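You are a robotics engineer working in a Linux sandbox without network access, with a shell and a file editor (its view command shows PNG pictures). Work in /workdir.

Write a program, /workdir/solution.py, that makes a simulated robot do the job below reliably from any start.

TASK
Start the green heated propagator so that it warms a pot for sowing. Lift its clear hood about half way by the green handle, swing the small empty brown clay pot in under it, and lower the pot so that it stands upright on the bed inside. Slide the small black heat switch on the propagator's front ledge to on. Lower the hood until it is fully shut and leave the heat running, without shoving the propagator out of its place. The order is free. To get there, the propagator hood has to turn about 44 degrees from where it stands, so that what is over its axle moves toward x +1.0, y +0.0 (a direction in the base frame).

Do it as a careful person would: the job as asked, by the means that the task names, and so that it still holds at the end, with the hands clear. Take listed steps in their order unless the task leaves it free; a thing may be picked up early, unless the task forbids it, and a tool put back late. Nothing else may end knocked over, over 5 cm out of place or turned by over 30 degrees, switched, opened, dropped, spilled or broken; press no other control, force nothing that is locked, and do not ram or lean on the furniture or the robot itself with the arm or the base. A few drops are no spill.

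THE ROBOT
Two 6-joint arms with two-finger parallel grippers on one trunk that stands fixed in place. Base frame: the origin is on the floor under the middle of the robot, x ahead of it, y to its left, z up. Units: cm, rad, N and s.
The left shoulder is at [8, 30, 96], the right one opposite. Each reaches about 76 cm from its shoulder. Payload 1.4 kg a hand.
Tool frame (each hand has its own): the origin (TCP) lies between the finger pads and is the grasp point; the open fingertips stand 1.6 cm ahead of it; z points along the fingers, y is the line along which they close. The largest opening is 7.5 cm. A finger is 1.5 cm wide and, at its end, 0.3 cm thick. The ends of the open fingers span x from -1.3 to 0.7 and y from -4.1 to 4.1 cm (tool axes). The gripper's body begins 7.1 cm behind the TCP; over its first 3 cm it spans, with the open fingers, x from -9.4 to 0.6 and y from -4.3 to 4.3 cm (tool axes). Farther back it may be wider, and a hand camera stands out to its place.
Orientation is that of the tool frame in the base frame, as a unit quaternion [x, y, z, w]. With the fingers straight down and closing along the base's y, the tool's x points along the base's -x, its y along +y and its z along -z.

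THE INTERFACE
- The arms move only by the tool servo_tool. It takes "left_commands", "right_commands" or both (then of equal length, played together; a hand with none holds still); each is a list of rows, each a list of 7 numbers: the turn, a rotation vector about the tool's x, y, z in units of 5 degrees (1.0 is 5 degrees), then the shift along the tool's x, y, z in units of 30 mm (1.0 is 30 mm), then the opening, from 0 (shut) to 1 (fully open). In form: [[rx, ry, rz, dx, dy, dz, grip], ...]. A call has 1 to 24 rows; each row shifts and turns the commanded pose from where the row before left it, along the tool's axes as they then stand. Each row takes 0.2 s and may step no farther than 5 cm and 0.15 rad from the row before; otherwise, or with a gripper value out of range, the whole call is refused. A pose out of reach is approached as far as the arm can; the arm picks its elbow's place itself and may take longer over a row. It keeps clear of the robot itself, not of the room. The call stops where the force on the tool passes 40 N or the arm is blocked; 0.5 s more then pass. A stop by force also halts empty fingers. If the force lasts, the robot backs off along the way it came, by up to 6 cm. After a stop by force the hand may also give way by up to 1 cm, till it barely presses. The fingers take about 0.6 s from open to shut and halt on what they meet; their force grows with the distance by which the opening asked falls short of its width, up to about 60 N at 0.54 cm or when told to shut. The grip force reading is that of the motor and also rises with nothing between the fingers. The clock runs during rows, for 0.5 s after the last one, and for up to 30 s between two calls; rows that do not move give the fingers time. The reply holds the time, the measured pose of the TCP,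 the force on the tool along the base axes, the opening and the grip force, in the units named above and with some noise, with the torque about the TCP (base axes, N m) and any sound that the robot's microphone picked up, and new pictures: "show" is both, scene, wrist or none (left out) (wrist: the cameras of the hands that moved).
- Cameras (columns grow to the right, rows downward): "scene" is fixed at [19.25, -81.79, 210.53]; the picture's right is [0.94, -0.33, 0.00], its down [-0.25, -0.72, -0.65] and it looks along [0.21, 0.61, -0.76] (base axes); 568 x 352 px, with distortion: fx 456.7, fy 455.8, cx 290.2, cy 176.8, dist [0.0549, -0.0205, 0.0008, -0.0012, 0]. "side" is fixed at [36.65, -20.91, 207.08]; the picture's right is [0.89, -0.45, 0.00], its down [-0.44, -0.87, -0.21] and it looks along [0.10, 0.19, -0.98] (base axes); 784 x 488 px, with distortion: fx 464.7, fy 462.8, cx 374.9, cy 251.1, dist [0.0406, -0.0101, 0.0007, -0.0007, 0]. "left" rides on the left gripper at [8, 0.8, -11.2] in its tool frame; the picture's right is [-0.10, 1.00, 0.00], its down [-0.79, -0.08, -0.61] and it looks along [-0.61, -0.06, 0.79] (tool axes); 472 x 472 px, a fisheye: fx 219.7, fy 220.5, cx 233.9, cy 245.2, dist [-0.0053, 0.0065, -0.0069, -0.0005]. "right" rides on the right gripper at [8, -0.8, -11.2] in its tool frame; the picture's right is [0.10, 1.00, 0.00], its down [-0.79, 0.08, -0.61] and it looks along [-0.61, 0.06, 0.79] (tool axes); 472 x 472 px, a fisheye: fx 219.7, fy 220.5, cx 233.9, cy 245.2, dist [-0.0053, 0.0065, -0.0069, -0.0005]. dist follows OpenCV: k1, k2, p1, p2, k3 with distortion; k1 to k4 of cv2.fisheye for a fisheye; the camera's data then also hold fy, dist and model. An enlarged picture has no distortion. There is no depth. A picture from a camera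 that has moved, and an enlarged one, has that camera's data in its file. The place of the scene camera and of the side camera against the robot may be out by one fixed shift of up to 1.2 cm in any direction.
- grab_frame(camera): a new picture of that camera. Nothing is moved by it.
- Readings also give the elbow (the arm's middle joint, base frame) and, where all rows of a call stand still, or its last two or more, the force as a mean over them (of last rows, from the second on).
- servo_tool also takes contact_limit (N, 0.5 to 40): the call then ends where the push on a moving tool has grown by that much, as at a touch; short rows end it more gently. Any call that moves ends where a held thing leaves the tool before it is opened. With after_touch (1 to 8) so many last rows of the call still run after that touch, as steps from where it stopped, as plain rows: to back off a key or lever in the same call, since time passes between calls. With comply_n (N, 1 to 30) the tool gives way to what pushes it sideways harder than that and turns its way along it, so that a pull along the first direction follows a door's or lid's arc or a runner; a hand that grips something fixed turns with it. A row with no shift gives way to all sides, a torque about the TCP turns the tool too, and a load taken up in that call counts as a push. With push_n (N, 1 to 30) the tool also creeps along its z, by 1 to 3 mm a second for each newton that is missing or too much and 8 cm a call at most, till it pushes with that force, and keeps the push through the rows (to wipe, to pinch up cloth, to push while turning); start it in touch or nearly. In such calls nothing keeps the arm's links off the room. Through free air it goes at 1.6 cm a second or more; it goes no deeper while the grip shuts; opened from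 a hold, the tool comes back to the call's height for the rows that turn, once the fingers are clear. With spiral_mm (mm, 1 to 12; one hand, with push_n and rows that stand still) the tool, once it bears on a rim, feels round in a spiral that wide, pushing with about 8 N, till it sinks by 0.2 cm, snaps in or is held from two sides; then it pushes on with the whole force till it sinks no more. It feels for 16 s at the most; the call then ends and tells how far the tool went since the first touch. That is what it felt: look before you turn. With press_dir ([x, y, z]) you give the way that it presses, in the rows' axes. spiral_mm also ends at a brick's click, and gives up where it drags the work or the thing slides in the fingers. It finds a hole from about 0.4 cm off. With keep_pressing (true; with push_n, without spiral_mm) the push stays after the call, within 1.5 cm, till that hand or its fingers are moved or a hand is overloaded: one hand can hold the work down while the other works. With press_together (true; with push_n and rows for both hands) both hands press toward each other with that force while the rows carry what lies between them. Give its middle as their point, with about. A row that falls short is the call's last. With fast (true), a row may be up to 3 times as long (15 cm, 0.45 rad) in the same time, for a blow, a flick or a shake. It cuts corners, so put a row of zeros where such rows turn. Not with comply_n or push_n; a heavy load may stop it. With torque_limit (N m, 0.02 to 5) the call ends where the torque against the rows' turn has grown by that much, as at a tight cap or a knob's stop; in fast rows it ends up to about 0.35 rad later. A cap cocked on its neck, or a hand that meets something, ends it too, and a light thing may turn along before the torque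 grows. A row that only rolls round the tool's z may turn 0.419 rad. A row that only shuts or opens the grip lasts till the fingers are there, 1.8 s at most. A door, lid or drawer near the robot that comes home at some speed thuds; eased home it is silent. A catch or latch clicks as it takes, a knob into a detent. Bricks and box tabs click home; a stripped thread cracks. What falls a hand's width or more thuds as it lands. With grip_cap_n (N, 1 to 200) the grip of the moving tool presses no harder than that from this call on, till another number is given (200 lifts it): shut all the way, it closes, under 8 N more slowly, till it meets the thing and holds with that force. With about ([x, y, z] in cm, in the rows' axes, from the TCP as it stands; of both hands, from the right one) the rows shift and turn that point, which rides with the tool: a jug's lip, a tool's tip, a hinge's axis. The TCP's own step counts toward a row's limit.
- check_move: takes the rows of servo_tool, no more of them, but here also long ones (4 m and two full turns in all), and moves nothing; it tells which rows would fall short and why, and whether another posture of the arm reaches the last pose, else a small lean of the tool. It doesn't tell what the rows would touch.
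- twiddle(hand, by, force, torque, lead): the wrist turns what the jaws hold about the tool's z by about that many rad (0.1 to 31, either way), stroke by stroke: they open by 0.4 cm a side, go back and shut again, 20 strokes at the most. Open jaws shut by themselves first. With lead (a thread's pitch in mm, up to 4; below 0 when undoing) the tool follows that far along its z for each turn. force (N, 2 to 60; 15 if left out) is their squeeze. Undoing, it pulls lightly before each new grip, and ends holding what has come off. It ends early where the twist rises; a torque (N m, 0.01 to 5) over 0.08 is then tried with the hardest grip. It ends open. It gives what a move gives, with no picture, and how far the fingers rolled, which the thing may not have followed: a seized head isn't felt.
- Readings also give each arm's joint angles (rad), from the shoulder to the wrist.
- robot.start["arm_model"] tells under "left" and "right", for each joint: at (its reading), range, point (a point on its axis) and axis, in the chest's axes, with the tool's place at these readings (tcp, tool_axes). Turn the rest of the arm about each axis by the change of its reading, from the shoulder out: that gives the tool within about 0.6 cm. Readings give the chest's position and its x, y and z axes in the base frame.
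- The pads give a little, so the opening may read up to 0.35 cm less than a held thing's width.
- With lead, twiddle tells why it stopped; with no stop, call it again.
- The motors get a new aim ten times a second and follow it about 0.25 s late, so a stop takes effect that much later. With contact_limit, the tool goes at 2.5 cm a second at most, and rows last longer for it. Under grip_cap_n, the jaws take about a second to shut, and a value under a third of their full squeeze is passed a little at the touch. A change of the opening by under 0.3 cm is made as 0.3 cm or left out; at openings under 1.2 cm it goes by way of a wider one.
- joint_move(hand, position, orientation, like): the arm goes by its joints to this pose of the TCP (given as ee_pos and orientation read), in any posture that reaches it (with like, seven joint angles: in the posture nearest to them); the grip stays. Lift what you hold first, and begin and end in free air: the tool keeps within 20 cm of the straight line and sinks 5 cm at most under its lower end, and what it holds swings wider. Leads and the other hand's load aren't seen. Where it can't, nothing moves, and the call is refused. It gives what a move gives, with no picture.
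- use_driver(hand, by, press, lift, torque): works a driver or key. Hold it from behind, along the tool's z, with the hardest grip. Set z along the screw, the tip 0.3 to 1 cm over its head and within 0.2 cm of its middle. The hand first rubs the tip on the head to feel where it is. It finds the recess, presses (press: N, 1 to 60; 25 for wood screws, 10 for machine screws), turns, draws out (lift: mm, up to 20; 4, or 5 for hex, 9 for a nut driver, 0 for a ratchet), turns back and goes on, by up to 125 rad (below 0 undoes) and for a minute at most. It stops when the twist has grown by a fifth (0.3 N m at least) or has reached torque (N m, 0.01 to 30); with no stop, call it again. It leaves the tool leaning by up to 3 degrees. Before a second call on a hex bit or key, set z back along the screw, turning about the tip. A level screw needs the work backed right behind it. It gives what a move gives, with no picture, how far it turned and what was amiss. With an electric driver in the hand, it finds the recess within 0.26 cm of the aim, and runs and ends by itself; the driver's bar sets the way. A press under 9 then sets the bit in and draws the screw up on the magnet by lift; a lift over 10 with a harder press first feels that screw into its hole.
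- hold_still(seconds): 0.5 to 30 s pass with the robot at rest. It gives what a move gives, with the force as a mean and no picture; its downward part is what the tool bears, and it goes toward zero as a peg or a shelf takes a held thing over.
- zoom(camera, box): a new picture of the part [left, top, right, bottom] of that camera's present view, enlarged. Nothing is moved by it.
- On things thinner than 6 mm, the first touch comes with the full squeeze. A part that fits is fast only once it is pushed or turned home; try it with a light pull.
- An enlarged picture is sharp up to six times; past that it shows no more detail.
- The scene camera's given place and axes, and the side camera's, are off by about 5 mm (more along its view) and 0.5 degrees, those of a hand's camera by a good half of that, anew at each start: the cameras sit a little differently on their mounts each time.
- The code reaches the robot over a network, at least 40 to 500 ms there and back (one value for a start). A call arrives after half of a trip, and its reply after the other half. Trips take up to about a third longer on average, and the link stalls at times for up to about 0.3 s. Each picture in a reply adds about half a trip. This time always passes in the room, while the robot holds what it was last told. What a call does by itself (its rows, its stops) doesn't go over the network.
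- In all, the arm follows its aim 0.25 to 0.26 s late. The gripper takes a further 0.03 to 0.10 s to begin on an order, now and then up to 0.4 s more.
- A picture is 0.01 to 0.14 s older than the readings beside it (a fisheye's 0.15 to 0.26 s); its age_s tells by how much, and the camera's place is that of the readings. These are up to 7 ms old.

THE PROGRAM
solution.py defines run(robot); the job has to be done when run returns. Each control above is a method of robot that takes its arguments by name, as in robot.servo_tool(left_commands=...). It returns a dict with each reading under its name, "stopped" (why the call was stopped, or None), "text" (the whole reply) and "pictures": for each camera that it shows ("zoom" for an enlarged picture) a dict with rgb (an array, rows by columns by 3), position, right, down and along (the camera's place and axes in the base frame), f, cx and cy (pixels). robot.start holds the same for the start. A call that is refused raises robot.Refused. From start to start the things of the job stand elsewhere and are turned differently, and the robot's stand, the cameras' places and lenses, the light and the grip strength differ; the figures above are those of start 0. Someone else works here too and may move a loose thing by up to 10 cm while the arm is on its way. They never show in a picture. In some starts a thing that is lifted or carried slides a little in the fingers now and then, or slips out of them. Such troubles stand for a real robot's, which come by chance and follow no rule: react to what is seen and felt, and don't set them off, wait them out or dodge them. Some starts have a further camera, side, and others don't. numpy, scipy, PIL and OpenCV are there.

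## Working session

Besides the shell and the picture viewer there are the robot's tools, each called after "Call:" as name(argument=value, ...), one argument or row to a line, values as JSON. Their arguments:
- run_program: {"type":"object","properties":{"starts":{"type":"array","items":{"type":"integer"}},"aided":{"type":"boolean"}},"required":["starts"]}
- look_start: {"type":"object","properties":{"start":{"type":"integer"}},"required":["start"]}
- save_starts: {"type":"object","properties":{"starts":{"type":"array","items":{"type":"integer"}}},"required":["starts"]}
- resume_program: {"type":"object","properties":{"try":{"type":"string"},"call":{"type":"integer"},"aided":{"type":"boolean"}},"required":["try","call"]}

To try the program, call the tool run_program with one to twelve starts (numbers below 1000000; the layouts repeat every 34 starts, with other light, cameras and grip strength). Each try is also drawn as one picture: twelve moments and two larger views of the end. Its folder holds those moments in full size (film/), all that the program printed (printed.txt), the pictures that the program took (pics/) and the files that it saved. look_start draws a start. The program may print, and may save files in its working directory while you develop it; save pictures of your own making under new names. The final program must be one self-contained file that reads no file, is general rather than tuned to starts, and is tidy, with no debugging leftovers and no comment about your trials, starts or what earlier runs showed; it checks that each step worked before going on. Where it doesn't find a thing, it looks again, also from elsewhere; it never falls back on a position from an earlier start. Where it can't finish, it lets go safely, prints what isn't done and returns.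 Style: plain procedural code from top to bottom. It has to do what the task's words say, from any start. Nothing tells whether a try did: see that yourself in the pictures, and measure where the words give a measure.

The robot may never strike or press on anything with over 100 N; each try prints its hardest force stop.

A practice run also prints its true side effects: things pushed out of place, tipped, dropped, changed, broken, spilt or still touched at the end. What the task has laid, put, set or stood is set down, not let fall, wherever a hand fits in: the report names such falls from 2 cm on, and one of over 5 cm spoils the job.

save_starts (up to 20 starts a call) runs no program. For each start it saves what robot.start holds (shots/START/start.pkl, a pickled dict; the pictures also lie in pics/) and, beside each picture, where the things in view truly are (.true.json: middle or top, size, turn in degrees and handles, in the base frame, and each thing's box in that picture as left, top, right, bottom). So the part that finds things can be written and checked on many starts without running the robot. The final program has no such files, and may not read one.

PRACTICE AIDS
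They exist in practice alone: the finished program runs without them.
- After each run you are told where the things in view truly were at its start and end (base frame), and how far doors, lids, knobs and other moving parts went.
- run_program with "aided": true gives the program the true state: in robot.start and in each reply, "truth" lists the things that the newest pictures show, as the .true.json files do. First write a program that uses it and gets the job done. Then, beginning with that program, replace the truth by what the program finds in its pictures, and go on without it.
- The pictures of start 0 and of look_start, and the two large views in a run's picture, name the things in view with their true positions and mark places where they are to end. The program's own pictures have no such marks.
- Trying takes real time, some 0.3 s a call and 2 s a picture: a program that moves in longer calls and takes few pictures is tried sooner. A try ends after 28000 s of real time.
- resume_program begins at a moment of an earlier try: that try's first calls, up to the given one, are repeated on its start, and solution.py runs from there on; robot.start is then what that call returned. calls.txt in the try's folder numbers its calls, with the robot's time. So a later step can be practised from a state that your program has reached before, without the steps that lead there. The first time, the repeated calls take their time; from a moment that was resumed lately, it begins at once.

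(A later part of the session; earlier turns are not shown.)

```bash
cd /workdir && mkdir -p v && cat > mont.py <<'E'
import pickle,numpy as np,sys
from PIL import Image,ImageDraw
def mont(ims,cols,out,labels=None):
    w=max(i.shape[1] for i in ims);h=max(i.shape[0] for i in ims)
    rows=(len(ims)+cols-1)//cols
    M=Image.new('RGB',(w*cols,h*rows))
    for k,i in enumerate(ims):
        im=Image.fromarray(i)
        if labels: ImageDraw.Draw(im).text((3,3),str(labels[k]),fill=(255,0,255))
        M.paste(im,(k%cols*w,k//cols*h))
    M.save(out)
if __name__=='__main__':
    L=lambda s,c:pickle.load(open(f'shots/{s}/start.pkl','rb'))['pictures'][c]['rgb']
    mont([L(s,'scene') for s in range(12)],3,'v/scene_a.png',list(range(12)))
    mont([L(s,'side') for s in range(6)],2,'v/side_a.png',list(range(6)))
    for s in range(40):
        d=pickle.load(open(f'shots/{s}/start.pkl','rb'))
        print(s,[(c,d['pictures'][c]['position'].round(0).tolist(),d['pictures'][c]['f'],d['pictures'][c]['rgb'].shape[:2]) for c in ('scene','side','left')],d['chest position'],d['left_ee_pos'])
E
python3 mont.py
```

```text
0 [('scene', [19.0, -82.0, 211.0], 456.7, (352, 568)), ('side', [37.0, -21.0, 207.0], 464.7, (488, 784)), ('left', [32.0, 31.0, 100.0], 219.7, (472, 472))] [0.02, -0.01, 96.0] [39.76, 29.73, 88.47]
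1 [('scene', [60.0, -56.0, 191.0], 333.3, (352, 568)), ('side', [74.0, 28.0, 208.0], 672.3, (488, 784)), ('left', [32.0, 31.0, 100.0], 219.7, (472, 472))] [0.0, -0.01, 96.01] [39.72, 30.27, 88.56]
2 [('scene', [66.0, 73.0, 181.0], 464.4, (352, 568)), ('side', [38.0, 5.0, 207.0], 613.1, (488, 784)), ('left', [32.0, 31.0, 100.0], 219.7, (472, 472))] [0.0, 0.0, 95.99] [39.75, 29.74, 88.45]
3 [('scene', [28.0, -67.0, 178.0], 342.6, (352, 568)), ('side', [69.0, -1.0, 211.0], 672.3, (488, 784)), ('left', [32.0, 31.0, 100.0], 219.7, (472, 472))] [0.01, 0.0, 96.0] [39.84, 30.3, 88.47]
4 [('scene', [25.0, -69.0, 178.0], 320.2, (352, 568)), ('side', [18.0, -7.0, 205.0], 672.3, (488, 784)), ('left', [32.0, 31.0, 100.0], 219.7, (472, 472))] [0.0, -0.01, 96.01] [39.62, 30.27, 88.47]
5 [('scene', [53.0, -69.0, 182.0], 334.7, (352, 568)), ('side', [25.0, -9.0, 207.0], 625.3, (488, 784)), ('left', [32.0, 31.0, 100.0], 219.7, (472, 472))] [0.0, -0.01, 96.01] [39.73, 30.28, 88.54]
6 [('scene', [-2.0, -86.0, 192.0], 464.4, (352, 568)), ('side', [73.0, 23.0, 207.0], 672.3, (488, 784)), ('left', [32.0, 31.0, 100.0], 219.7, (472, 472))] [-0.02, 0.01, 96.01] [39.95, 30.28, 88.52]
7 [('scene', [27.0, -49.0, 189.0], 329.0, (352, 568)), ('side', [71.0, -2.0, 209.0], 672.3, (488, 784)), ('left', [32.0, 31.0, 100.0], 219.7, (472, 472))] [-0.0, 0.0, 96.01] [39.67, 30.35, 88.52]
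8 [('scene', [9.0, 49.0, 184.0], 386.6, (352, 568)), ('side', [67.0, 17.0, 212.0], 577.0, (488, 784)), ('left', [32.0, 31.0, 100.0], 219.7, (472, 472))] [-0.0, 0.0, 95.97] [39.72, 30.26, 88.52]
9 [('scene', [15.0, -53.0, 191.0], 341.8, (352, 568)), ('side', [64.0, 19.0, 210.0], 575.3, (488, 784)), ('left', [32.0, 31.0, 100.0], 219.7, (472, 472))] [-0.01, -0.01, 96.0] [39.78, 30.27, 88.52]
10 [('scene', [65.0, 75.0, 188.0], 464.4, (352, 568)), ('side', [70.0, -14.0, 211.0], 672.3, (488, 784)), ('left', [32.0, 31.0, 100.0], 219.7, (472, 472))] [-0.01, 0.01, 96.01] [39.72, 30.28, 88.57]
11 [('scene', [27.0, -77.0, 216.0], 450.6, (352, 568)), ('side', [67.0, 30.0, 209.0], 672.3, (488, 784)), ('left', [23.0, 31.0, 100.0], 219.7, (472, 472))] [-0.0, 0.01, 96.01] [30.64, 30.24, 88.4]
12 [('scene', [30.0, -79.0, 173.0], 316.2, (352, 568)), ('side', [61.0, -18.0, 213.0], 672.3, (488, 784)), ('left', [32.0, 31.0, 100.0], 219.7, (472, 472))] [0.01, -0.0, 95.99] [39.61, 30.28, 88.48]
13 [('scene', [38.0, -60.0, 184.0], 350.1, (352, 568)), ('side', [68.0, 25.0, 207.0], 672.3, (488, 784)), ('left', [32.0, 31.0, 100.0], 219.7, (472, 472))] [-0.0, 0.01, 96.0] [39.68, 30.26, 88.53]
14 [('scene', [24.0, -69.0, 182.0], 338.4, (352, 568)), ('side', [72.0, 18.0, 209.0], 608.4, (488, 784)), ('left', [32.0, 31.0, 100.0], 219.7, (472, 472))] [-0.01, 0.0, 96.0] [39.75, 29.72, 88.54]
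15 [('scene', [31.0, -57.0, 188.0], 327.1, (352, 568)), ('side', [69.0, 29.0, 210.0], 590.9, (488, 784)), ('left', [23.0, 31.0, 100.0], 219.7, (472, 472))] [0.01, 0.01, 95.99] [30.77, 30.27, 88.51]
16 [('scene', [54.0, 92.0, 162.0], 406.0, (352, 568)), ('side', [46.0, 2.0, 211.0], 672.3, (488, 784)), ('left', [23.0, 31.0, 100.0], 219.7, (472, 472))] [-0.0, -0.0, 95.99] [30.49, 30.25, 88.5]
17 [('scene', [60.0, -54.0, 187.0], 364.2, (352, 568)), ('side', [43.0, 8.0, 208.0], 595.7, (488, 784)), ('left', [32.0, 31.0, 101.0], 219.7, (472, 472))] [0.0, -0.01, 96.0] [39.58, 30.29, 89.45]
18 [('scene', [59.0, 106.0, 197.0], 464.4, (352, 568)), ('side', [30.0, 15.0, 204.0], 672.3, (488, 784)), ('left', [32.0, 31.0, 100.0], 219.7, (472, 472))] [-0.0, -0.01, 95.99] [39.7, 30.28, 88.46]
19 [('scene', [26.0, -54.0, 193.0], 321.6, (352, 568)), ('side', [20.0, 5.0, 205.0], 672.3, (488, 784)), ('left', [32.0, 31.0, 100.0], 219.7, (472, 472))] [-0.01, -0.01, 95.99] [39.87, 29.75, 88.46]
20 [('scene', [12.0, -70.0, 161.0], 342.0, (352, 568)), ('side', [62.0, -8.0, 210.0], 672.3, (488, 784)), ('left', [32.0, 31.0, 100.0], 219.7, (472, 472))] [0.0, -0.01, 95.99] [39.87, 30.3, 88.55]
21 [('scene', [6.0, 53.0, 176.0], 423.9, (352, 568)), ('side', [56.0, -26.0, 207.0], 547.7, (488, 784)), ('left', [32.0, 31.0, 100.0], 219.7, (472, 472))] [-0.0, 0.01, 95.99] [39.3, 30.29, 89.06]
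22 [('scene', [15.0, -60.0, 186.0], 305.5, (352, 568)), ('side', [52.0, -19.0, 214.0], 525.7, (488, 784)), ('left', [32.0, 31.0, 100.0], 219.7, (472, 472))] [-0.01, 0.0, 96.01] [39.69, 30.3, 88.53]
23 [('scene', [70.0, 107.0, 201.0], 464.4, (352, 568)), ('side', [64.0, 30.0, 208.0], 606.5, (488, 784)), ('left', [32.0, 31.0, 101.0], 219.7, (472, 472))] [0.01, -0.01, 96.02] [39.4, 30.32, 89.25]
24 [('scene', [54.0, 75.0, 173.0], 464.4, (352, 568)), ('side', [50.0, -3.0, 216.0], 483.5, (488, 784)), ('left', [32.0, 31.0, 100.0], 219.7, (472, 472))] [0.01, -0.02, 95.99] [39.66, 29.71, 88.52]
25 [('scene', [34.0, -73.0, 175.0], 321.0, (352, 568)), ('side', [48.0, -19.0, 210.0], 505.5, (488, 784)), ('left', [32.0, 31.0, 100.0], 219.7, (472, 472))] [0.01, -0.02, 96.01] [39.76, 29.7, 88.59]
26 [('scene', [12.0, -72.0, 167.0], 358.3, (352, 568)), ('side', [73.0, 23.0, 209.0], 611.5, (488, 784)), ('left', [32.0, 31.0, 100.0], 219.7, (472, 472))] [0.02, -0.01, 96.0] [39.75, 30.31, 88.43]
27 [('scene', [14.0, -78.0, 221.0], 421.1, (352, 568)), ('side', [66.0, 25.0, 211.0], 537.4, (488, 784)), ('left', [32.0, 31.0, 100.0], 219.7, (472, 472))] [-0.01, -0.02, 96.0] [39.7, 30.26, 88.52]
28 [('scene', [0.0, -80.0, 205.0], 464.4, (352, 568)), ('side', [35.0, 29.0, 206.0], 598.2, (488, 784)), ('left', [32.0, 31.0, 100.0], 219.7, (472, 472))] [0.02, 0.0, 96.0] [39.66, 30.28, 88.49]
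29 [('scene', [53.0, -84.0, 167.0], 339.7, (352, 568)), ('side', [46.0, -3.0, 211.0], 563.6, (488, 784)), ('left', [32.0, 31.0, 100.0], 219.7, (472, 472))] [0.01, -0.01, 96.0] [39.84, 29.91, 88.52]
30 [('scene', [63.0, -83.0, 178.0], 311.1, (352, 568)), ('side', [31.0, -14.0, 212.0], 672.3, (488, 784)), ('left', [32.0, 31.0, 100.0], 219.7, (472, 472))] [-0.01, -0.01, 95.99] [39.68, 29.76, 88.52]
31 [('scene', [66.0, 77.0, 171.0], 390.2, (352, 568)), ('side', [62.0, 9.0, 207.0], 672.3, (488, 784)), ('left', [32.0, 31.0, 100.0], 219.7, (472, 472))] [0.01, -0.01, 95.99] [39.82, 29.76, 88.48]
32 [('scene', [56.0, -90.0, 168.0], 322.3, (352, 568)), ('side', [22.0, 8.0, 209.0], 672.3, (488, 784)), ('left', [32.0, 31.0, 101.0], 219.7, (472, 472))] [0.0, -0.01, 96.01] [39.42, 30.22, 89.37]
33 [('scene', [10.0, -68.0, 178.0], 367.4, (352, 568)), ('side', [67.0, 23.0, 212.0], 567.0, (488, 784)), ('left', [32.0, 31.0, 100.0], 219.7, (472, 472))] [0.01, -0.01, 96.01] [39.78, 30.29, 88.53]
34 [('scene', [11.0, -65.0, 170.0], 345.3, (352, 568)), ('side', [69.0, 29.0, 207.0], 593.2, (488, 784)), ('left', [32.0, 31.0, 100.0], 219.7, (472, 472))] [0.0, -0.0, 96.0] [39.72, 30.29, 88.46]
35 [('scene', [33.0, -84.0, 211.0], 445.9, (352, 568)), ('side', [73.0, 29.0, 209.0], 672.3, (488, 784)), ('left', [32.0, 31.0, 100.0], 219.7, (472, 472))] [-0.02, -0.0, 96.01] [39.71, 30.29, 88.56]
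36 [('scene', [18.0, -68.0, 161.0], 324.0, (352, 568)), ('side', [38.0, 24.0, 206.0], 672.3, (488, 784)), ('left', [32.0, 31.0, 100.0], 219.7, (472, 472))] [-0.02, 0.02, 95.97] [39.68, 30.3, 88.44]
37 [('scene', [66.0, 70.0, 184.0], 464.4, (352, 568)), ('side', [34.0, 2.0, 209.0], 672.3, (488, 784)), ('left', [32.0, 31.0, 100.0], 219.7, (472, 472))] [0.0, 0.02, 96.0] [39.86, 30.19, 88.54]
38 [('scene', [22.0, -64.0, 181.0], 322.3, (352, 568)), ('side', [39.0, -16.0, 210.0], 456.8, (488, 784)), ('left', [32.0, 31.0, 100.0], 219.7, (472, 472))] [0.02, 0.0, 95.99] [39.64, 30.28, 88.49]
39 [('scene', [23.0, -46.0, 194.0], 304.7, (352, 568)), ('side', [64.0, -1.0, 212.0], 672.3, (488, 784)), ('left', [32.0, 31.0, 100.0], 219.7, (472, 472))] [0.02, 0.01, 95.99] [39.76, 30.28, 88.56]
```

View /workdir/v/scene_a.png

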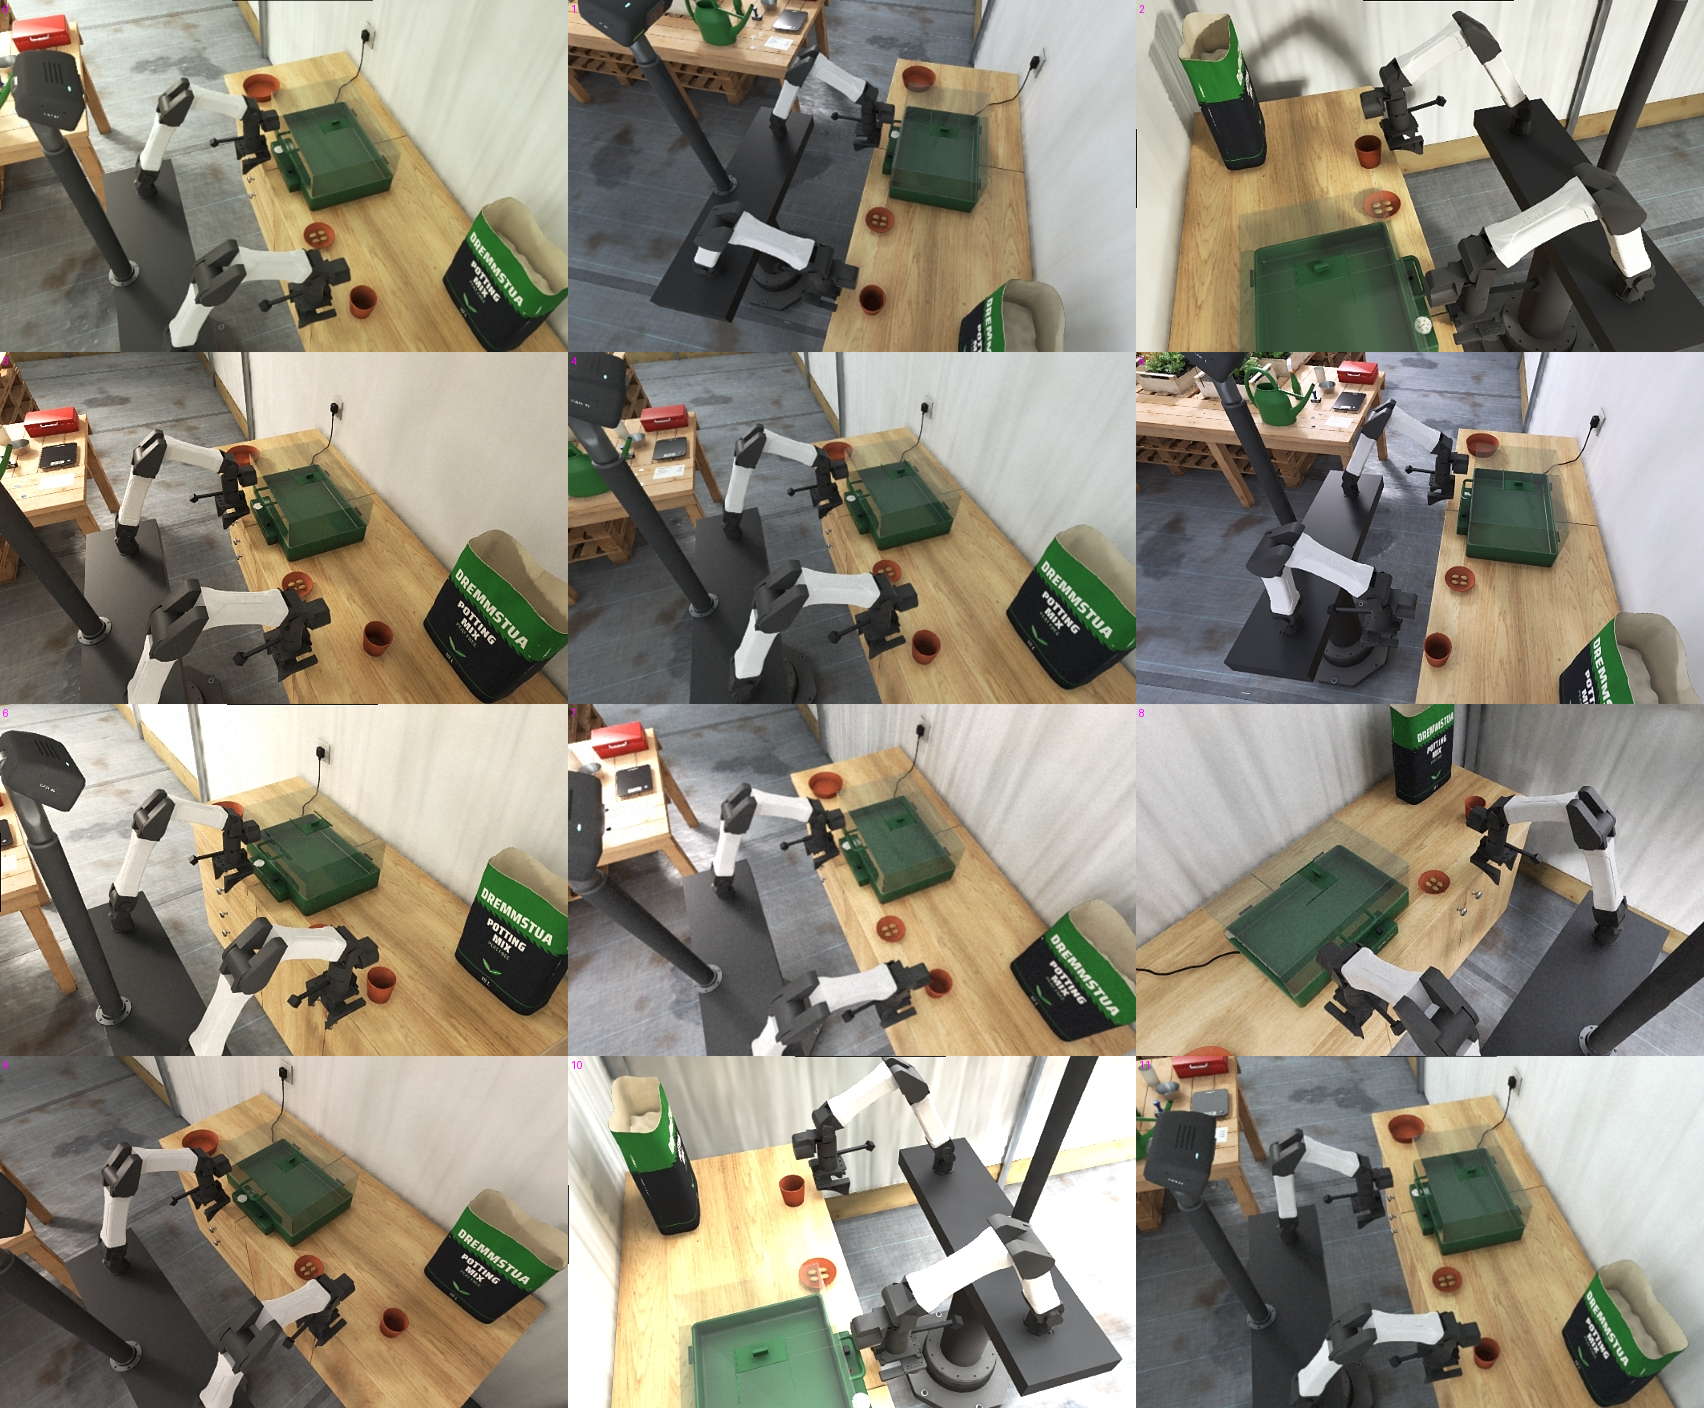

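View /workdir/v/side_a.png

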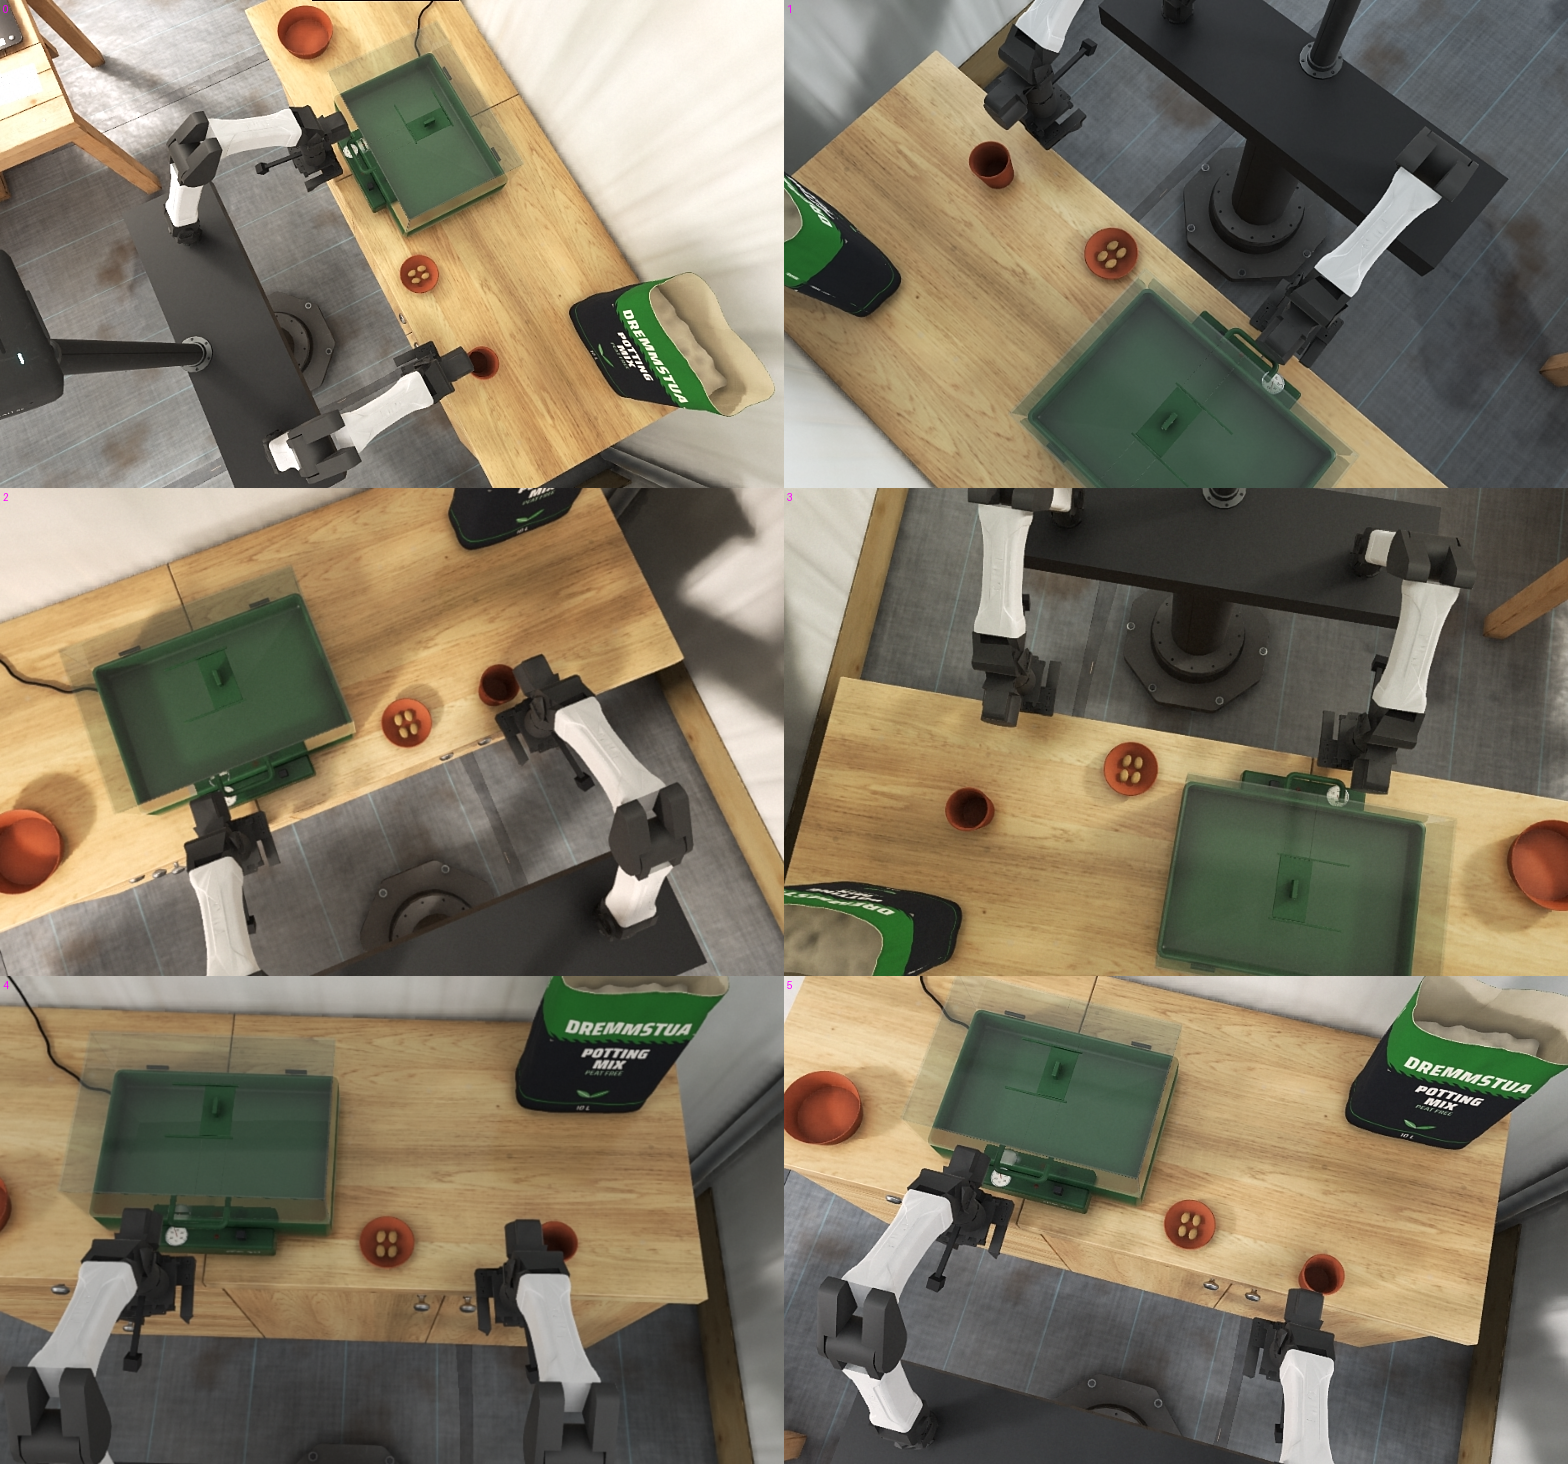

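```bash
cd /workdir && cat > lib0.py <<'E'
import numpy as np, cv2, pickle
from scipy.spatial.transform import Rotation as Rot

def pose(r,h):
    return np.array(r[h+'_ee_pos'],float), Rot.from_quat(r[h+'_orientation']).as_matrix()
def tool_R(yaw,pitch,roll=0):
    """yaw: heading, pitch: below horizontal, deg"""
    R0=np.array([[0,0,1],[0,1,0],[-1,0,0.]])
    return Rot.from_euler('ZY',[yaw,pitch],degrees=True).as_matrix()@R0@Rot.from_euler('z',roll,degrees=True).as_matrix()
def rows_to(p0,R0,p1,R1,g,step=3.0,rstep=0.12):
    rv=Rot.from_matrix(R0.T@R1).as_rotvec()
    n=int(max(1,np.ceil(np.linalg.norm(p1-p0)/step),np.ceil(np.linalg.norm(rv)/rstep)))
    rows=[];R=R0
    for i in range(n):
        d=R.T@(p1-p0)/n
        rows.append([*(rv/n/np.radians(5)),*(d/3),g]); R=R@Rot.from_rotvec(rv/n).as_matrix()
    return [[float(x) for x in r] for r in rows]
def project(c,P):
    P=np.atleast_2d(P)-c['position']
    X=np.stack([P@c['right'],P@c['down'],P@c['along']],1)
    K=np.array([[c['f'],0,c['cx']],[0,c.get('fy',c['f']),c['cy']],[0,0,1]])
    if c.get('model')=='fisheye':
        r=np.hypot(X[:,0],X[:,1]);th=np.arctan2(r,X[:,2]);k=c['dist']
        td=th*(1+k[0]*th**2+k[1]*th**4+k[2]*th**6+k[3]*th**8)
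        return np.stack([K[0,0]*td*X[:,0]/r+K[0,2],K[1,1]*td*X[:,1]/r+K[1,2]],1)
    return cv2.projectPoints(X,np.zeros(3),np.zeros(3),K,np.array(c.get('dist',np.zeros(5)),float))[0][:,0]
E
cat lib0.py > solution.py; cat >> solution.py <<'E'
def show(tag,r,h,p=None,R=None):
    q,Q=pose(r,h)
    s=f"{tag} t={r['t']} {h} pos={q} F={r[h+'_force']} w={r[h+'_grip_width']} stop={r['stopped']} j={r[h+'_joint angles']}"
    if p is not None: s+=f" err={(q-p).round(2)} rerr={np.degrees(Rot.from_matrix(Q@R.T).as_rotvec()).round(1)}"
    print(s)
def run(robot):
    r=robot.start
    print([k for k in r]); print(r['truth'] if 'truth' in r else None)
    print([a for a in dir(robot) if not a.startswith('_')])
    cmd={h:pose(r,h) for h in('left','right')}
    def go(h,p,R,g=1,**k):
        p=np.array(p,float)
        rows=rows_to(*cmd[h],p,R,g)
        r=robot.servo_tool(**{h+'_commands':rows},**k)
        cmd[h]=(p,R); show('go',r,h,p,R); return r
    go('left',[32,35,105],tool_R(0,80))
    r=go('right',[32,-35,105],tool_R(0,80))
    print(r['text'])
    for i in range(3): go('left',[32,35,105],tool_R(0,80))
    for cam in('scene','side'):
        c=robot.start['pictures'][cam]
        for P,s in(([54,23,95],50),([57.4,-34,90.5],25),([70,23,98],110)):
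            u,v=project(c,np.array(P,float))[0]
            z=robot.zoom(camera=cam,box=[int(u-s),int(v-s),int(u+s),int(v+s)])
            print(z['text'],{k:(v if k!='rgb' else v.shape) for k,v in z['pictures']['zoom'].items()})
    r=go('left',[42,23,108],tool_R(0,45),show='wrist')
    r=go('left',[47,20,100],tool_R(0,45),show='both')
    z=robot.zoom(camera='left',box=[136,136,336,336])
    print(z['text'],{k:(v if k!='rgb' else v.shape) for k,v in z['pictures']['zoom'].items()})
    r=go('left',[46,23,102],tool_R(0,20),show='both')
    r=go('left',[46,23,102],tool_R(0,10,90),show='both')
    r=go('right',[48,-34,103],tool_R(0,50),show='both')
    print(r['text'])
    print(robot.check_move(right_commands=[[0,0,0,0,0,15,1]])['text'])
    r=robot.grab_frame(camera='side'); print([k for k in r])
E
```

```text
(no output)
```

Call:
run_program(
  starts=[0],
  aided=true,
)

```text
start 0: the program ran to its end; ended at 25 s after 19 calls; force stops 0; side effects: none; picture: runs/003_start0/film.png
truly, at the start (base frame, cm): propagator hood middle [70.7, 23.0, 102.8], turned to -0.0 degrees (shut 0.0, open 100.0); clay pot middle [57.4, -34.0, 90.5], turned 144.0 degrees; propagator bed top [71.0, 23.0, 89.8], turned 0.0 degrees; heat switch middle [54.0, 17.5, 92.9], slid to 0.0 (shut 0.0, open 1.4); broad bean seed middle [53.6, -9.1, 87.7], turned -13.0 degrees; broad bean seed middle [56.4, -9.1, 87.7], turned 2.0 degrees; bean saucer middle [55.0, -8.0, 88.0], turned 0.0 degrees; broad bean seed middle [53.6, -6.9, 87.7], turned 3.0 degrees; broad bean seed middle [56.4, -6.9, 87.7], turned -12.0 degrees; heated propagator middle [69.0, 23.0, 90.7], turned 0.0 degrees; vent slider middle [71.0, 20.5, 106.7], slid to 0.0 (shut 0.0, open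 4.8); top chest drawer middle [69.3, 55.0, 74.4], slid to 0.0 (shut 0.0, open 44.5); right store cupboard door middle [50.7, -42.7, 49.0], turned to 0.0 degrees (shut 0.0, open 108.0); soaking saucer middle [59.0, 68.0, 89.0], turned 0.0 degrees
truly, at the end (base frame, cm): propagator hood middle [70.7, 23.0, 102.8], turned to -0.0 degrees (shut 0.0, open 100.0); clay pot middle [57.4, -34.0, 90.5], turned 144.0 degrees; propagator bed top [71.0, 23.0, 89.8], turned 0.0 degrees; heat switch middle [54.0, 17.5, 92.9], slid to 0.0 (shut 0.0, open 1.4); vent slider middle [71.0, 20.5, 106.7], slid to 0.0 (shut 0.0, open 4.8); heated propagator middle [69.0, 23.0, 90.7], turned 0.0 degrees; broad bean seed middle [53.6, -9.1, 87.7], turned -13.0 degrees; broad bean seed middle [56.4, -9.1, 87.7], turned 2.0 degrees; bean saucer middle [55.0, -8.0, 88.0], turned 0.0 degrees; broad bean seed middle [53.6, -6.9, 87.7], turned 3.0 degrees; broad bean seed middle [56.4, -6.9, 87.7], turned -12.0 degrees; bag of potting mix middle [89.0, -45.0, 104.4], turned -90.0 degrees
truly, parts that move: propagator hood turns from 0 (shut) to 100 (open) degrees: -0 at the start, -0 to -0 on the way, -0 at the end; heat switch slides from 0 (shut) to 14 (open) mm: 0 at the start, 0 to 0 on the way, 0 at the end; vent slider slides from 0 (shut) to 48 (open) mm: 0 at the start, 0 to 0 on the way, 0 at the end; top chest drawer slides from 0 (shut) to 445 (open) mm: 0 at the start, 0 to 0 on the way, 0 at the end; right store cupboard door turns from 0 (shut) to 108 (open) degrees: 0 at the start, 0 to 0 on the way, 0 at the end
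cx': -582.1, 'cy': -839.0, 'age_s': 0.105, 'rgb': (488, 784, 3)}
2.23 times; it has an f, cx and cy of its own {'position': array([ 36.65, -20.91, 207.08]), 'right': array([ 0.8913, -0.4534,  0.    ]), 'down': array([-0.4429, -0.8706, -0.2141]), 'along': array([ 0.0971,  0.1908, -0.9768]), 'f': 1036.1, 'cx': 307.4, 'cy': 504.2, 'age_s': 0.102, 'rgb': (488, 784, 3)}
go t=13.1 left pos=[ 42.09  22.99 107.86] F=[3.9, -0.1, 4.4] w=7.5 stop=None j=[0.248, -0.119, 0.0, 1.689, 0.812, 1.742, 0.175] err=[ 0.09 -0.01 -0.14] rerr=[ 0.1  0.6 -0.3]
go t=14.9 left pos=[ 47.    20.04 100.64] F=[1.6, -0.2, 2.7] w=7.5 stop=None j=[0.297, 0.052, 0.0, 1.82, 0.497, 1.775, 0.209] err=[0.   0.04 0.64] rerr=[-0.1 -0.4 -0.3]
1.99 times; it has an f, cx and cy of its own {'position': array([ 33.42,  20.96, 102.91]), 'right': array([0.0734, 0.995 , 0.0682]), 'down': array([ 0.1174, -0.0765,  0.9901]), 'along': array([ 0.9904, -0.0646, -0.1223]), 'f': 436.5, 'cx': 230.0, 'cy': 260.9, 'age_s': 0.223, 'rgb': (472, 472, 3)}
go t=17.5 left pos=[ 46.03  22.8  101.93] F=[3.6, -1.7, 1.6] w=7.5 stop=None j=[0.269, -0.234, 0.0, 2.332, -0.155, 1.82, 0.096] err=[ 0.03 -0.2  -0.07] rerr=[-0.1  0.5 -0.1]
go t=21.5 left pos=[ 46.05  23.11 102.31] F=[2.1, -1.4, 1.9] w=7.5 stop=None j=[0.447, -0.106, 0.0, 2.587, -0.717, 2.012, -1.484] err=[0.05 0.11 0.31] rerr=[-0.3 -0.1  0.1]
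go t=24.0 right pos=[ 47.88 -34.28 103.42] F=[-0.9, -1.4, 2.1] w=7.5 stop=None j=[-0.119, 0.105, 0.0, 1.613, 0.719, 1.501, -0.096] err=[-0.12 -0.28  0.42] rerr=[-0.5 -0.5 -0. ]
t: 24.0
left_ee_pos: [46.05, 23.07, 102.29]
left_orientation: [0.54, 0.543, 0.453, 0.456]
left_force: [-0.7, -0.2, 1.7]
left_moment: [-0.03, 0.02, 0.05]
left_grip_width: 7.5
left_gripper_force: 0.0
left_joint angles: [0.447, -0.106, 0.0, 2.587, -0.717, 2.012, -1.482]
left_elbow: [5.3, 30.29, 122.31]
right_ee_pos: [47.88, -34.28, 103.42]
right_orientation: [-0.001, 0.938, -0.004, 0.346]
right_force: [-0.9, -1.4, 2.1]
right_moment: [-0.07, 0.06, 0.02]
right_grip_width: 7.5
right_gripper_force: 0.0
right_joint angles: [-0.119, 0.105, 0.0, 1.613, 0.719, 1.501, -0.096]
right_elbow: [10.69, -30.59, 122.31]
right joints allow a turn about the tool's z of: [2.094, -1.92]
chest position: [0.02, -0.01, 96.0]
chest axes: [[1.0, 0.0, 0.0], [0.0, 1.0, 0.0], [0.0, 0.0, 1.0]]
right hand would fall short: row 1 (row 1: the arm is stretched; short by 8.2 cm and 0.0 rad; no clear posture reaches the last pose from here)
['stopped', 'text', 'taken', 'truth', 'pictures']
```

```bash
cd /workdir && ls runs/003_start0 runs/003_start0/*/; cut -c1-420 runs/003_start0/printed.txt | head -40; cat runs/003_start0/calls.txt
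```

```text
runs/003_start0:
calls.txt
film
film.png
pics
printed.txt
solution.py

runs/003_start0/film/:
00_0s.png
01_6s.png
02_6s.png
03_11s.png
04_15s.png
05_15s.png
06_17s.png
07_17s.png
08_21s.png
09_24s.png
10_24s.png
11_25s.png

runs/003_start0/pics/:
000_left.json
000_left.png
000_right.json
000_right.png
000_scene.json
000_scene.png
000_side.json
000_side.png
007_zoom.json
007_zoom.png
008_zoom.json
008_zoom.png
009_zoom.json
009_zoom.png
010_zoom.json
010_zoom.png
011_zoom.json
011_zoom.png
012_zoom.json
012_zoom.png
014_left.json
014_left.png
015_left.json
015_left.png
015_scene.json
015_scene.png
016_zoom.json
016_zoom.png
017_left.json
017_left.png
017_scene.json
017_scene.png
018_left.json
018_left.png
018_scene.json
018_scene.png
019_right.json
019_right.png
019_scene.json
019_scene.png
021_side.json
021_side.png
['stopped', 'text', 't', 'left_ee_pos', 'left_orientation', 'left_force', 'left_moment', 'left_grip_width', 'left_gripper_force', 'left_joint angles', 'left_elbow', 'right_ee_pos', 'right_orientation', 'right_force', 'right_moment', 'right_grip_width', 'right_gripper_force', 'right_joint angles', 'right_elbow', 'chest position', 'chest axes', 'truth', 'pictures', 'arm_model']
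[{'name': 'propagator hood', 'centre': [70.7, 23.0, 102.8], 'handles': [[52.8, 23.0, 101.0]], 'moves': 'turns', 'axis': [0.0, 1.0, 0.0], 'pivot': [86.4, 23.0, 94.6], 'now': -0.0, 'shut_open': [0.0, 100.0]}, {'name': 'clay pot', 'centre': [57.4, -34.0, 90.5], 'size': [7.6, 7.4, 7.0], 'yaw': 144.0, 'tilt': 0, 'foot_top_z': [87.0, 94.0]}, {'name': 'propagator bed', 'top': [71.0, 23.0, 89.8], 'size': [27.6, 39.6], 'yaw':
['Refused', 'start']
go t=2.2 left pos=[ 32.06  35.03 104.59] F=[-1.1, -1.4, -1.8] w=7.5 stop=None j=[-0.18, 0.024, 0.0, 1.52, 1.436, 1.541, -0.176] err=[ 0.06  0.03 -0.41] rerr=[-0.1  0.7 -0. ]
go t=4.4 right pos=[ 32.13 -35.08 104.56] F=[-1.2, 1.3, -3.5] w=7.5 stop=None j=[-0.178, 0.03, 0.0, 1.517, 1.438, 1.548, -0.173] err=[ 0.13 -0.08 -0.44] rerr=[-0.3  1.1 -0.1]
t: 4.4
left_ee_pos: [32.06, 35.03, 104.59]
left_orientation: [0.0, 0.997, 0.0, 0.081]
left_force: [0.1, -0.5, -2.9]
left_moment: [0.02, -0.01, 0.03]
left_grip_width: 7.5
left_gripper_force: 0.1
left_joint angles: [-0.18, 0.024, 0.0, 1.522, 1.436, 1.541, -0.176]
left_elbow: [8.59, 30.52, 122.4]
right_ee_pos: [32.13, -35.08, 104.56]
right_orientation: [0.001, 0.997, -0.003, 0.078]
right_force: [-1.2, 1.3, -3.5]
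right_moment: [-0.09, -0.08, -0.09]
right_grip_width: 7.5
right_gripper_force: 0.0
right_joint angles: [-0.178, 0.03, 0.0, 1.517, 1.438, 1.548, -0.173]
right_elbow: [8.72, -30.49, 122.4]
right joints allow a turn about the tool's z of: [2.443, -1.92]
chest position: [0.02, -0.01, 96.0]
chest axes: [[1.0, 0.0, 0.0], [0.0, 1.0, 0.0], [0.0, 0.0, 1.0]]
go t=5.5 left pos=[ 32.06  35.03 104.59] F=[-0.4, -1.5, -1.9] w=7.5 stop=None j=[-0.18, 0.024, 0.0, 1.522, 1.436, 1.541, -0.176] err=[ 0.06  0.03 -0.41] rerr=[0.  0.7 0. ]
go t=6.6 left pos=[ 32.06  35.03 104.59] F=[-0.5, -0.8, -2.2] w=7.5 stop=None j=[-0.18, 0.024, 0.0, 1.522, 1.436, 1.541, -0.176] err=[ 0.06  0.03 -0.41] rerr=[0.  0.7 0. ]
go t=7.7 left pos=[ 32.06  35.03 104.59] F=[-0.2, -0.3, -1.9] w=7.5 stop=None j=[-0.18, 0.024, 0.0, 1.522, 1.436, 1.541, -0.176] err=[ 0.06  0.03 -0.41] rerr=[0.  0.7 0. ]
3.51 times; it has an f, cx and cy of its own {'position': array([ 19.25, -81.79, 210.53]), 'right': array([ 0.9444, -0.3289,  0.    ]), 'down': array([-0.2507, -0.7198, -0.6473]), 'along': array([ 0.2129,  0.6113, -0.7622]), 'f': 1601.2, 'cx': 301.9, 'cy': 269.4, 'age_s': 0.107, 'rgb': (351, 568, 3)}
7.07 times; it has an f, cx and cy of its own {'position': array([ 19.25, -81.79, 210.53]), 'right': array([ 0.9444, -0.3289,  0.    ]), 'down': array([-0.2507, -0.7198, -0.6473]), 'along': array([ 0.2129,  0.6113, -0.7622]), 'f': 3230.8, 'cx': -222.0, 'cy': -664.8, 'age_s': 0.11, 'rgb': (351, 568, 3)}
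1.60 times; it has an f, cx and cy of its own {'position': array([ 19.25, -81.79, 210.53]), 'right': array([ 0.9444, -0.3289,  0.    ]), 'down': array([-0.2507, -0.7198, -0.6473]), 'along': array([ 0.2129,  0.6113, -0.7622]), 'f': 730.1, 'cx': 223.9, 'cy': 245.0, 'age_s': 0.103, 'rgb': (351, 568, 3)}
4.88 times; it has an f, cx and cy of its own {'position': array([ 36.65, -20.91, 207.08]), 'right': array([ 0.8913, -0.4534,  0.    ]), 'down': array([-0.4429, -0.8706, -0.2141]), 'along': array([ 0.0971,  0.1908, -0.9768]), 'f': 2268.5, 'cx': 479.1, 'cy': 660.2, 'age_s': 0.099, 'rgb': (488, 784, 3)}
9.77 times; it has an f, cx and cy of its own {'position': array([ 36.65, -20.91, 207.08]), 'right': array([ 0.8913, -0.4534,  0.    ]), 'down': array([-0.4429, -0.8706, -0.2141]), 'along': array([ 0.0971,  0.1908, -0.9768]), 'f': 4540.7, 'cx': -582.1, 'cy': -839.0, 'age_s': 0.105, 'rgb': (488, 784, 3)}
2.23 times; it has an f, cx and cy of its own {'position': array([ 36.65, -20.91, 207.08]), 'right': array([ 0.8913, -0.4534,  0.    ]), 'down': array([-0.4429, -0.8706, -0.2141]), 'along': array([ 0.0971,  0.1908, -0.9768]), 'f': 1036.1, 'cx': 307.4, 'cy': 504.2, 'age_s': 0.102, 'rgb': (488, 784, 3)}
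go t=13.1 left pos=[ 42.09  22.99 107.86] F=[3.9, -0.1, 4.4] w=7.5 stop=None j=[0.248, -0.119, 0.0, 1.689, 0.812, 1.742, 0.175] err=[ 0.09 -0.01 -0.14] rerr=[ 0.1  0.6 -0.3]
go t=14.9 left pos=[ 47.    20.04 100.64] F=[1.6, -0.2, 2.7] w=7.5 stop=None j=[0.297, 0.052, 0.0, 1.82, 0.497, 1.775, 0.209] err=[0.   0.04 0.64] rerr=[-0.1 -0.4 -0.3]
1.99 times; it has an f, cx and cy of its own {'position': array([ 33.42,  20.96, 102.91]), 'right': array([0.0734, 0.995 , 0.0682]), 'down': array([ 0.1174, -0.0765,  0.9901]), 'along': array([ 0.9904, -0.0646, -0.1223]), 'f': 436.5, 'cx': 230.0, 'cy': 260.9, 'age_s': 0.223, 'rgb': (472, 472, 3)}
go t=17.5 left pos=[ 46.03  22.8  101.93] F=[3.6, -1.7, 1.6] w=7.5 stop=None j=[0.269, -0.234, 0.0, 2.332, -0.155, 1.82, 0.096] err=[ 0.03 -0.2  -0.07] rerr=[-0.1  0.5 -0.1]
go t=21.5 left pos=[ 46.05  23.11 102.31] F=[2.1, -1.4, 1.9] w=7.5 stop=None j=[0.447, -0.106, 0.0, 2.587, -0.717, 2.012, -1.484] err=[0.05 0.11 0.31] rerr=[-0.3 -0.1  0.1]
go t=24.0 right pos=[ 47.88 -34.28 103.42] F=[-0.9, -1.4, 2.1] w=7.5 stop=None j=[-0.119, 0.105, 0.0, 1.613, 0.719, 1.501, -0.096] err=[-0.12 -0.28  0.42] rerr=[-0.5 -0.5 -0. ]
1 2.2 s servo_tool
2 4.4 s servo_tool
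3 5.5 s servo_tool
4 6.6 s servo_tool
5 7.7 s servo_tool
6 8.0 s zoom
7 8.6 s zoom
8 9.2 s zoom
9 9.7 s zoom
10 10.3 s zoom
11 10.8 s zoom
12 13.1 s servo_tool
13 14.9 s servo_tool
14 15.6 s zoom
15 17.5 s servo_tool
16 21.5 s servo_tool
17 24.0 s servo_tool
18 24.7 s check_move
19 25.1 s grab_frame
```

View /workdir/runs/003_start0/film.png

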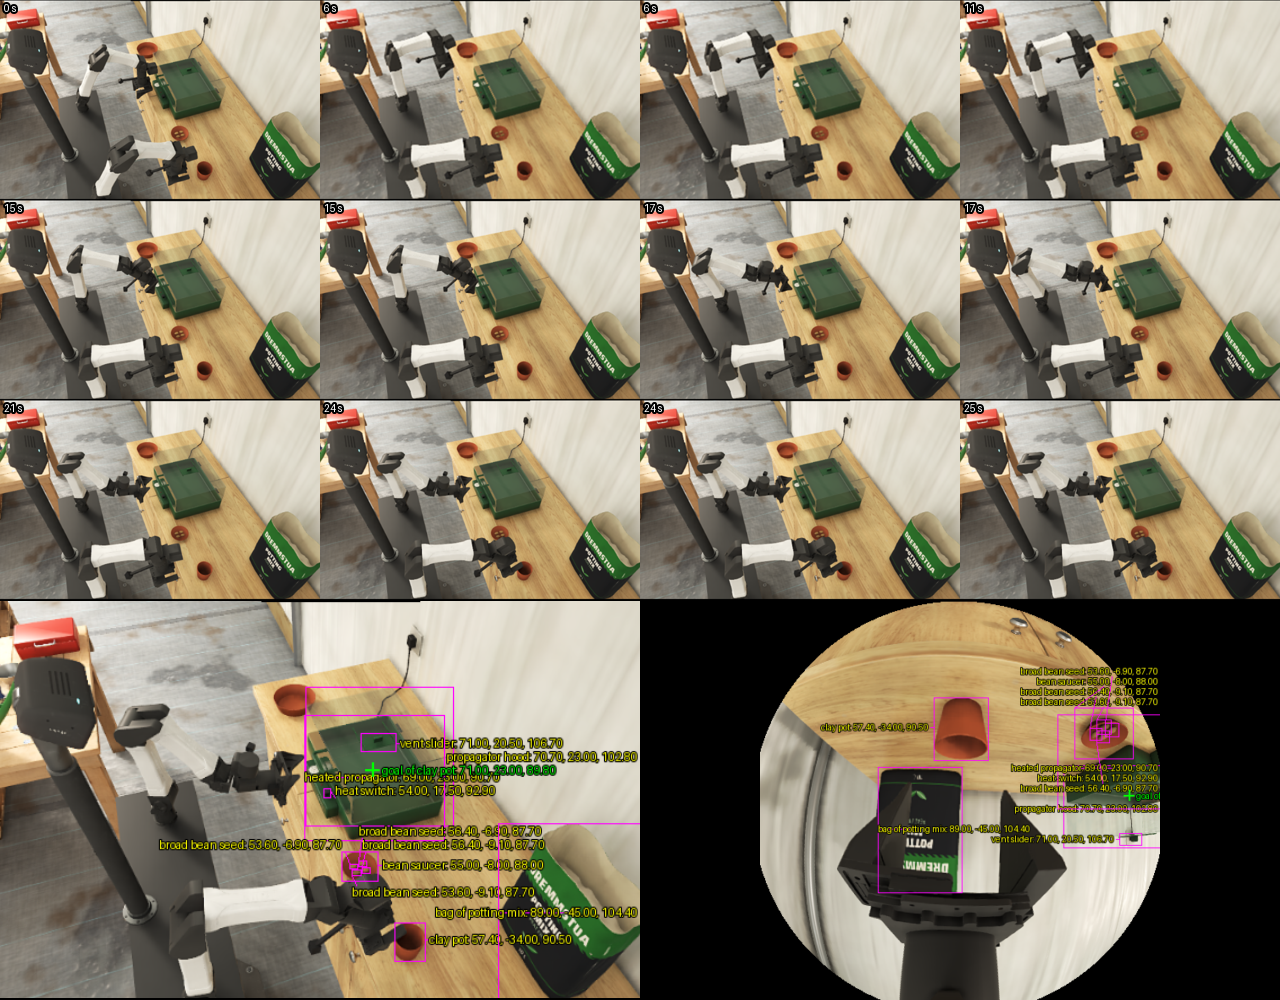

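```bash
cd /workdir && cat > m.py <<'E'
import sys,numpy as np
from PIL import Image
from mont import mont
out,cols=sys.argv[1],int(sys.argv[2]); fs=sys.argv[3:]
sc=1
if fs[0].startswith('x'): sc=float(fs[0][1:]); fs=fs[1:]
ims=[Image.open(f).convert('RGB') for f in fs]
ims=[np.array(i.resize((int(i.width*sc),int(i.height*sc)),Image.LANCZOS)) for i in ims]
mont(ims,cols,out,['/'.join(f.split('/')[-3::2]) for f in fs])
E
P=runs/003_start0/pics; python3 m.py v/a.png 2 $P/007_zoom.png $P/008_zoom.png $P/010_zoom.png $P/011_zoom.png $P/009_zoom.png $P/012_zoom.png;  python3 m.py v/b.png 3 x1.2 $P/014_left.png $P/015_left.png $P/016_zoom.png $P/017_left.png $P/018_left.png $P/019_right.png
```

```text
(no output)
```

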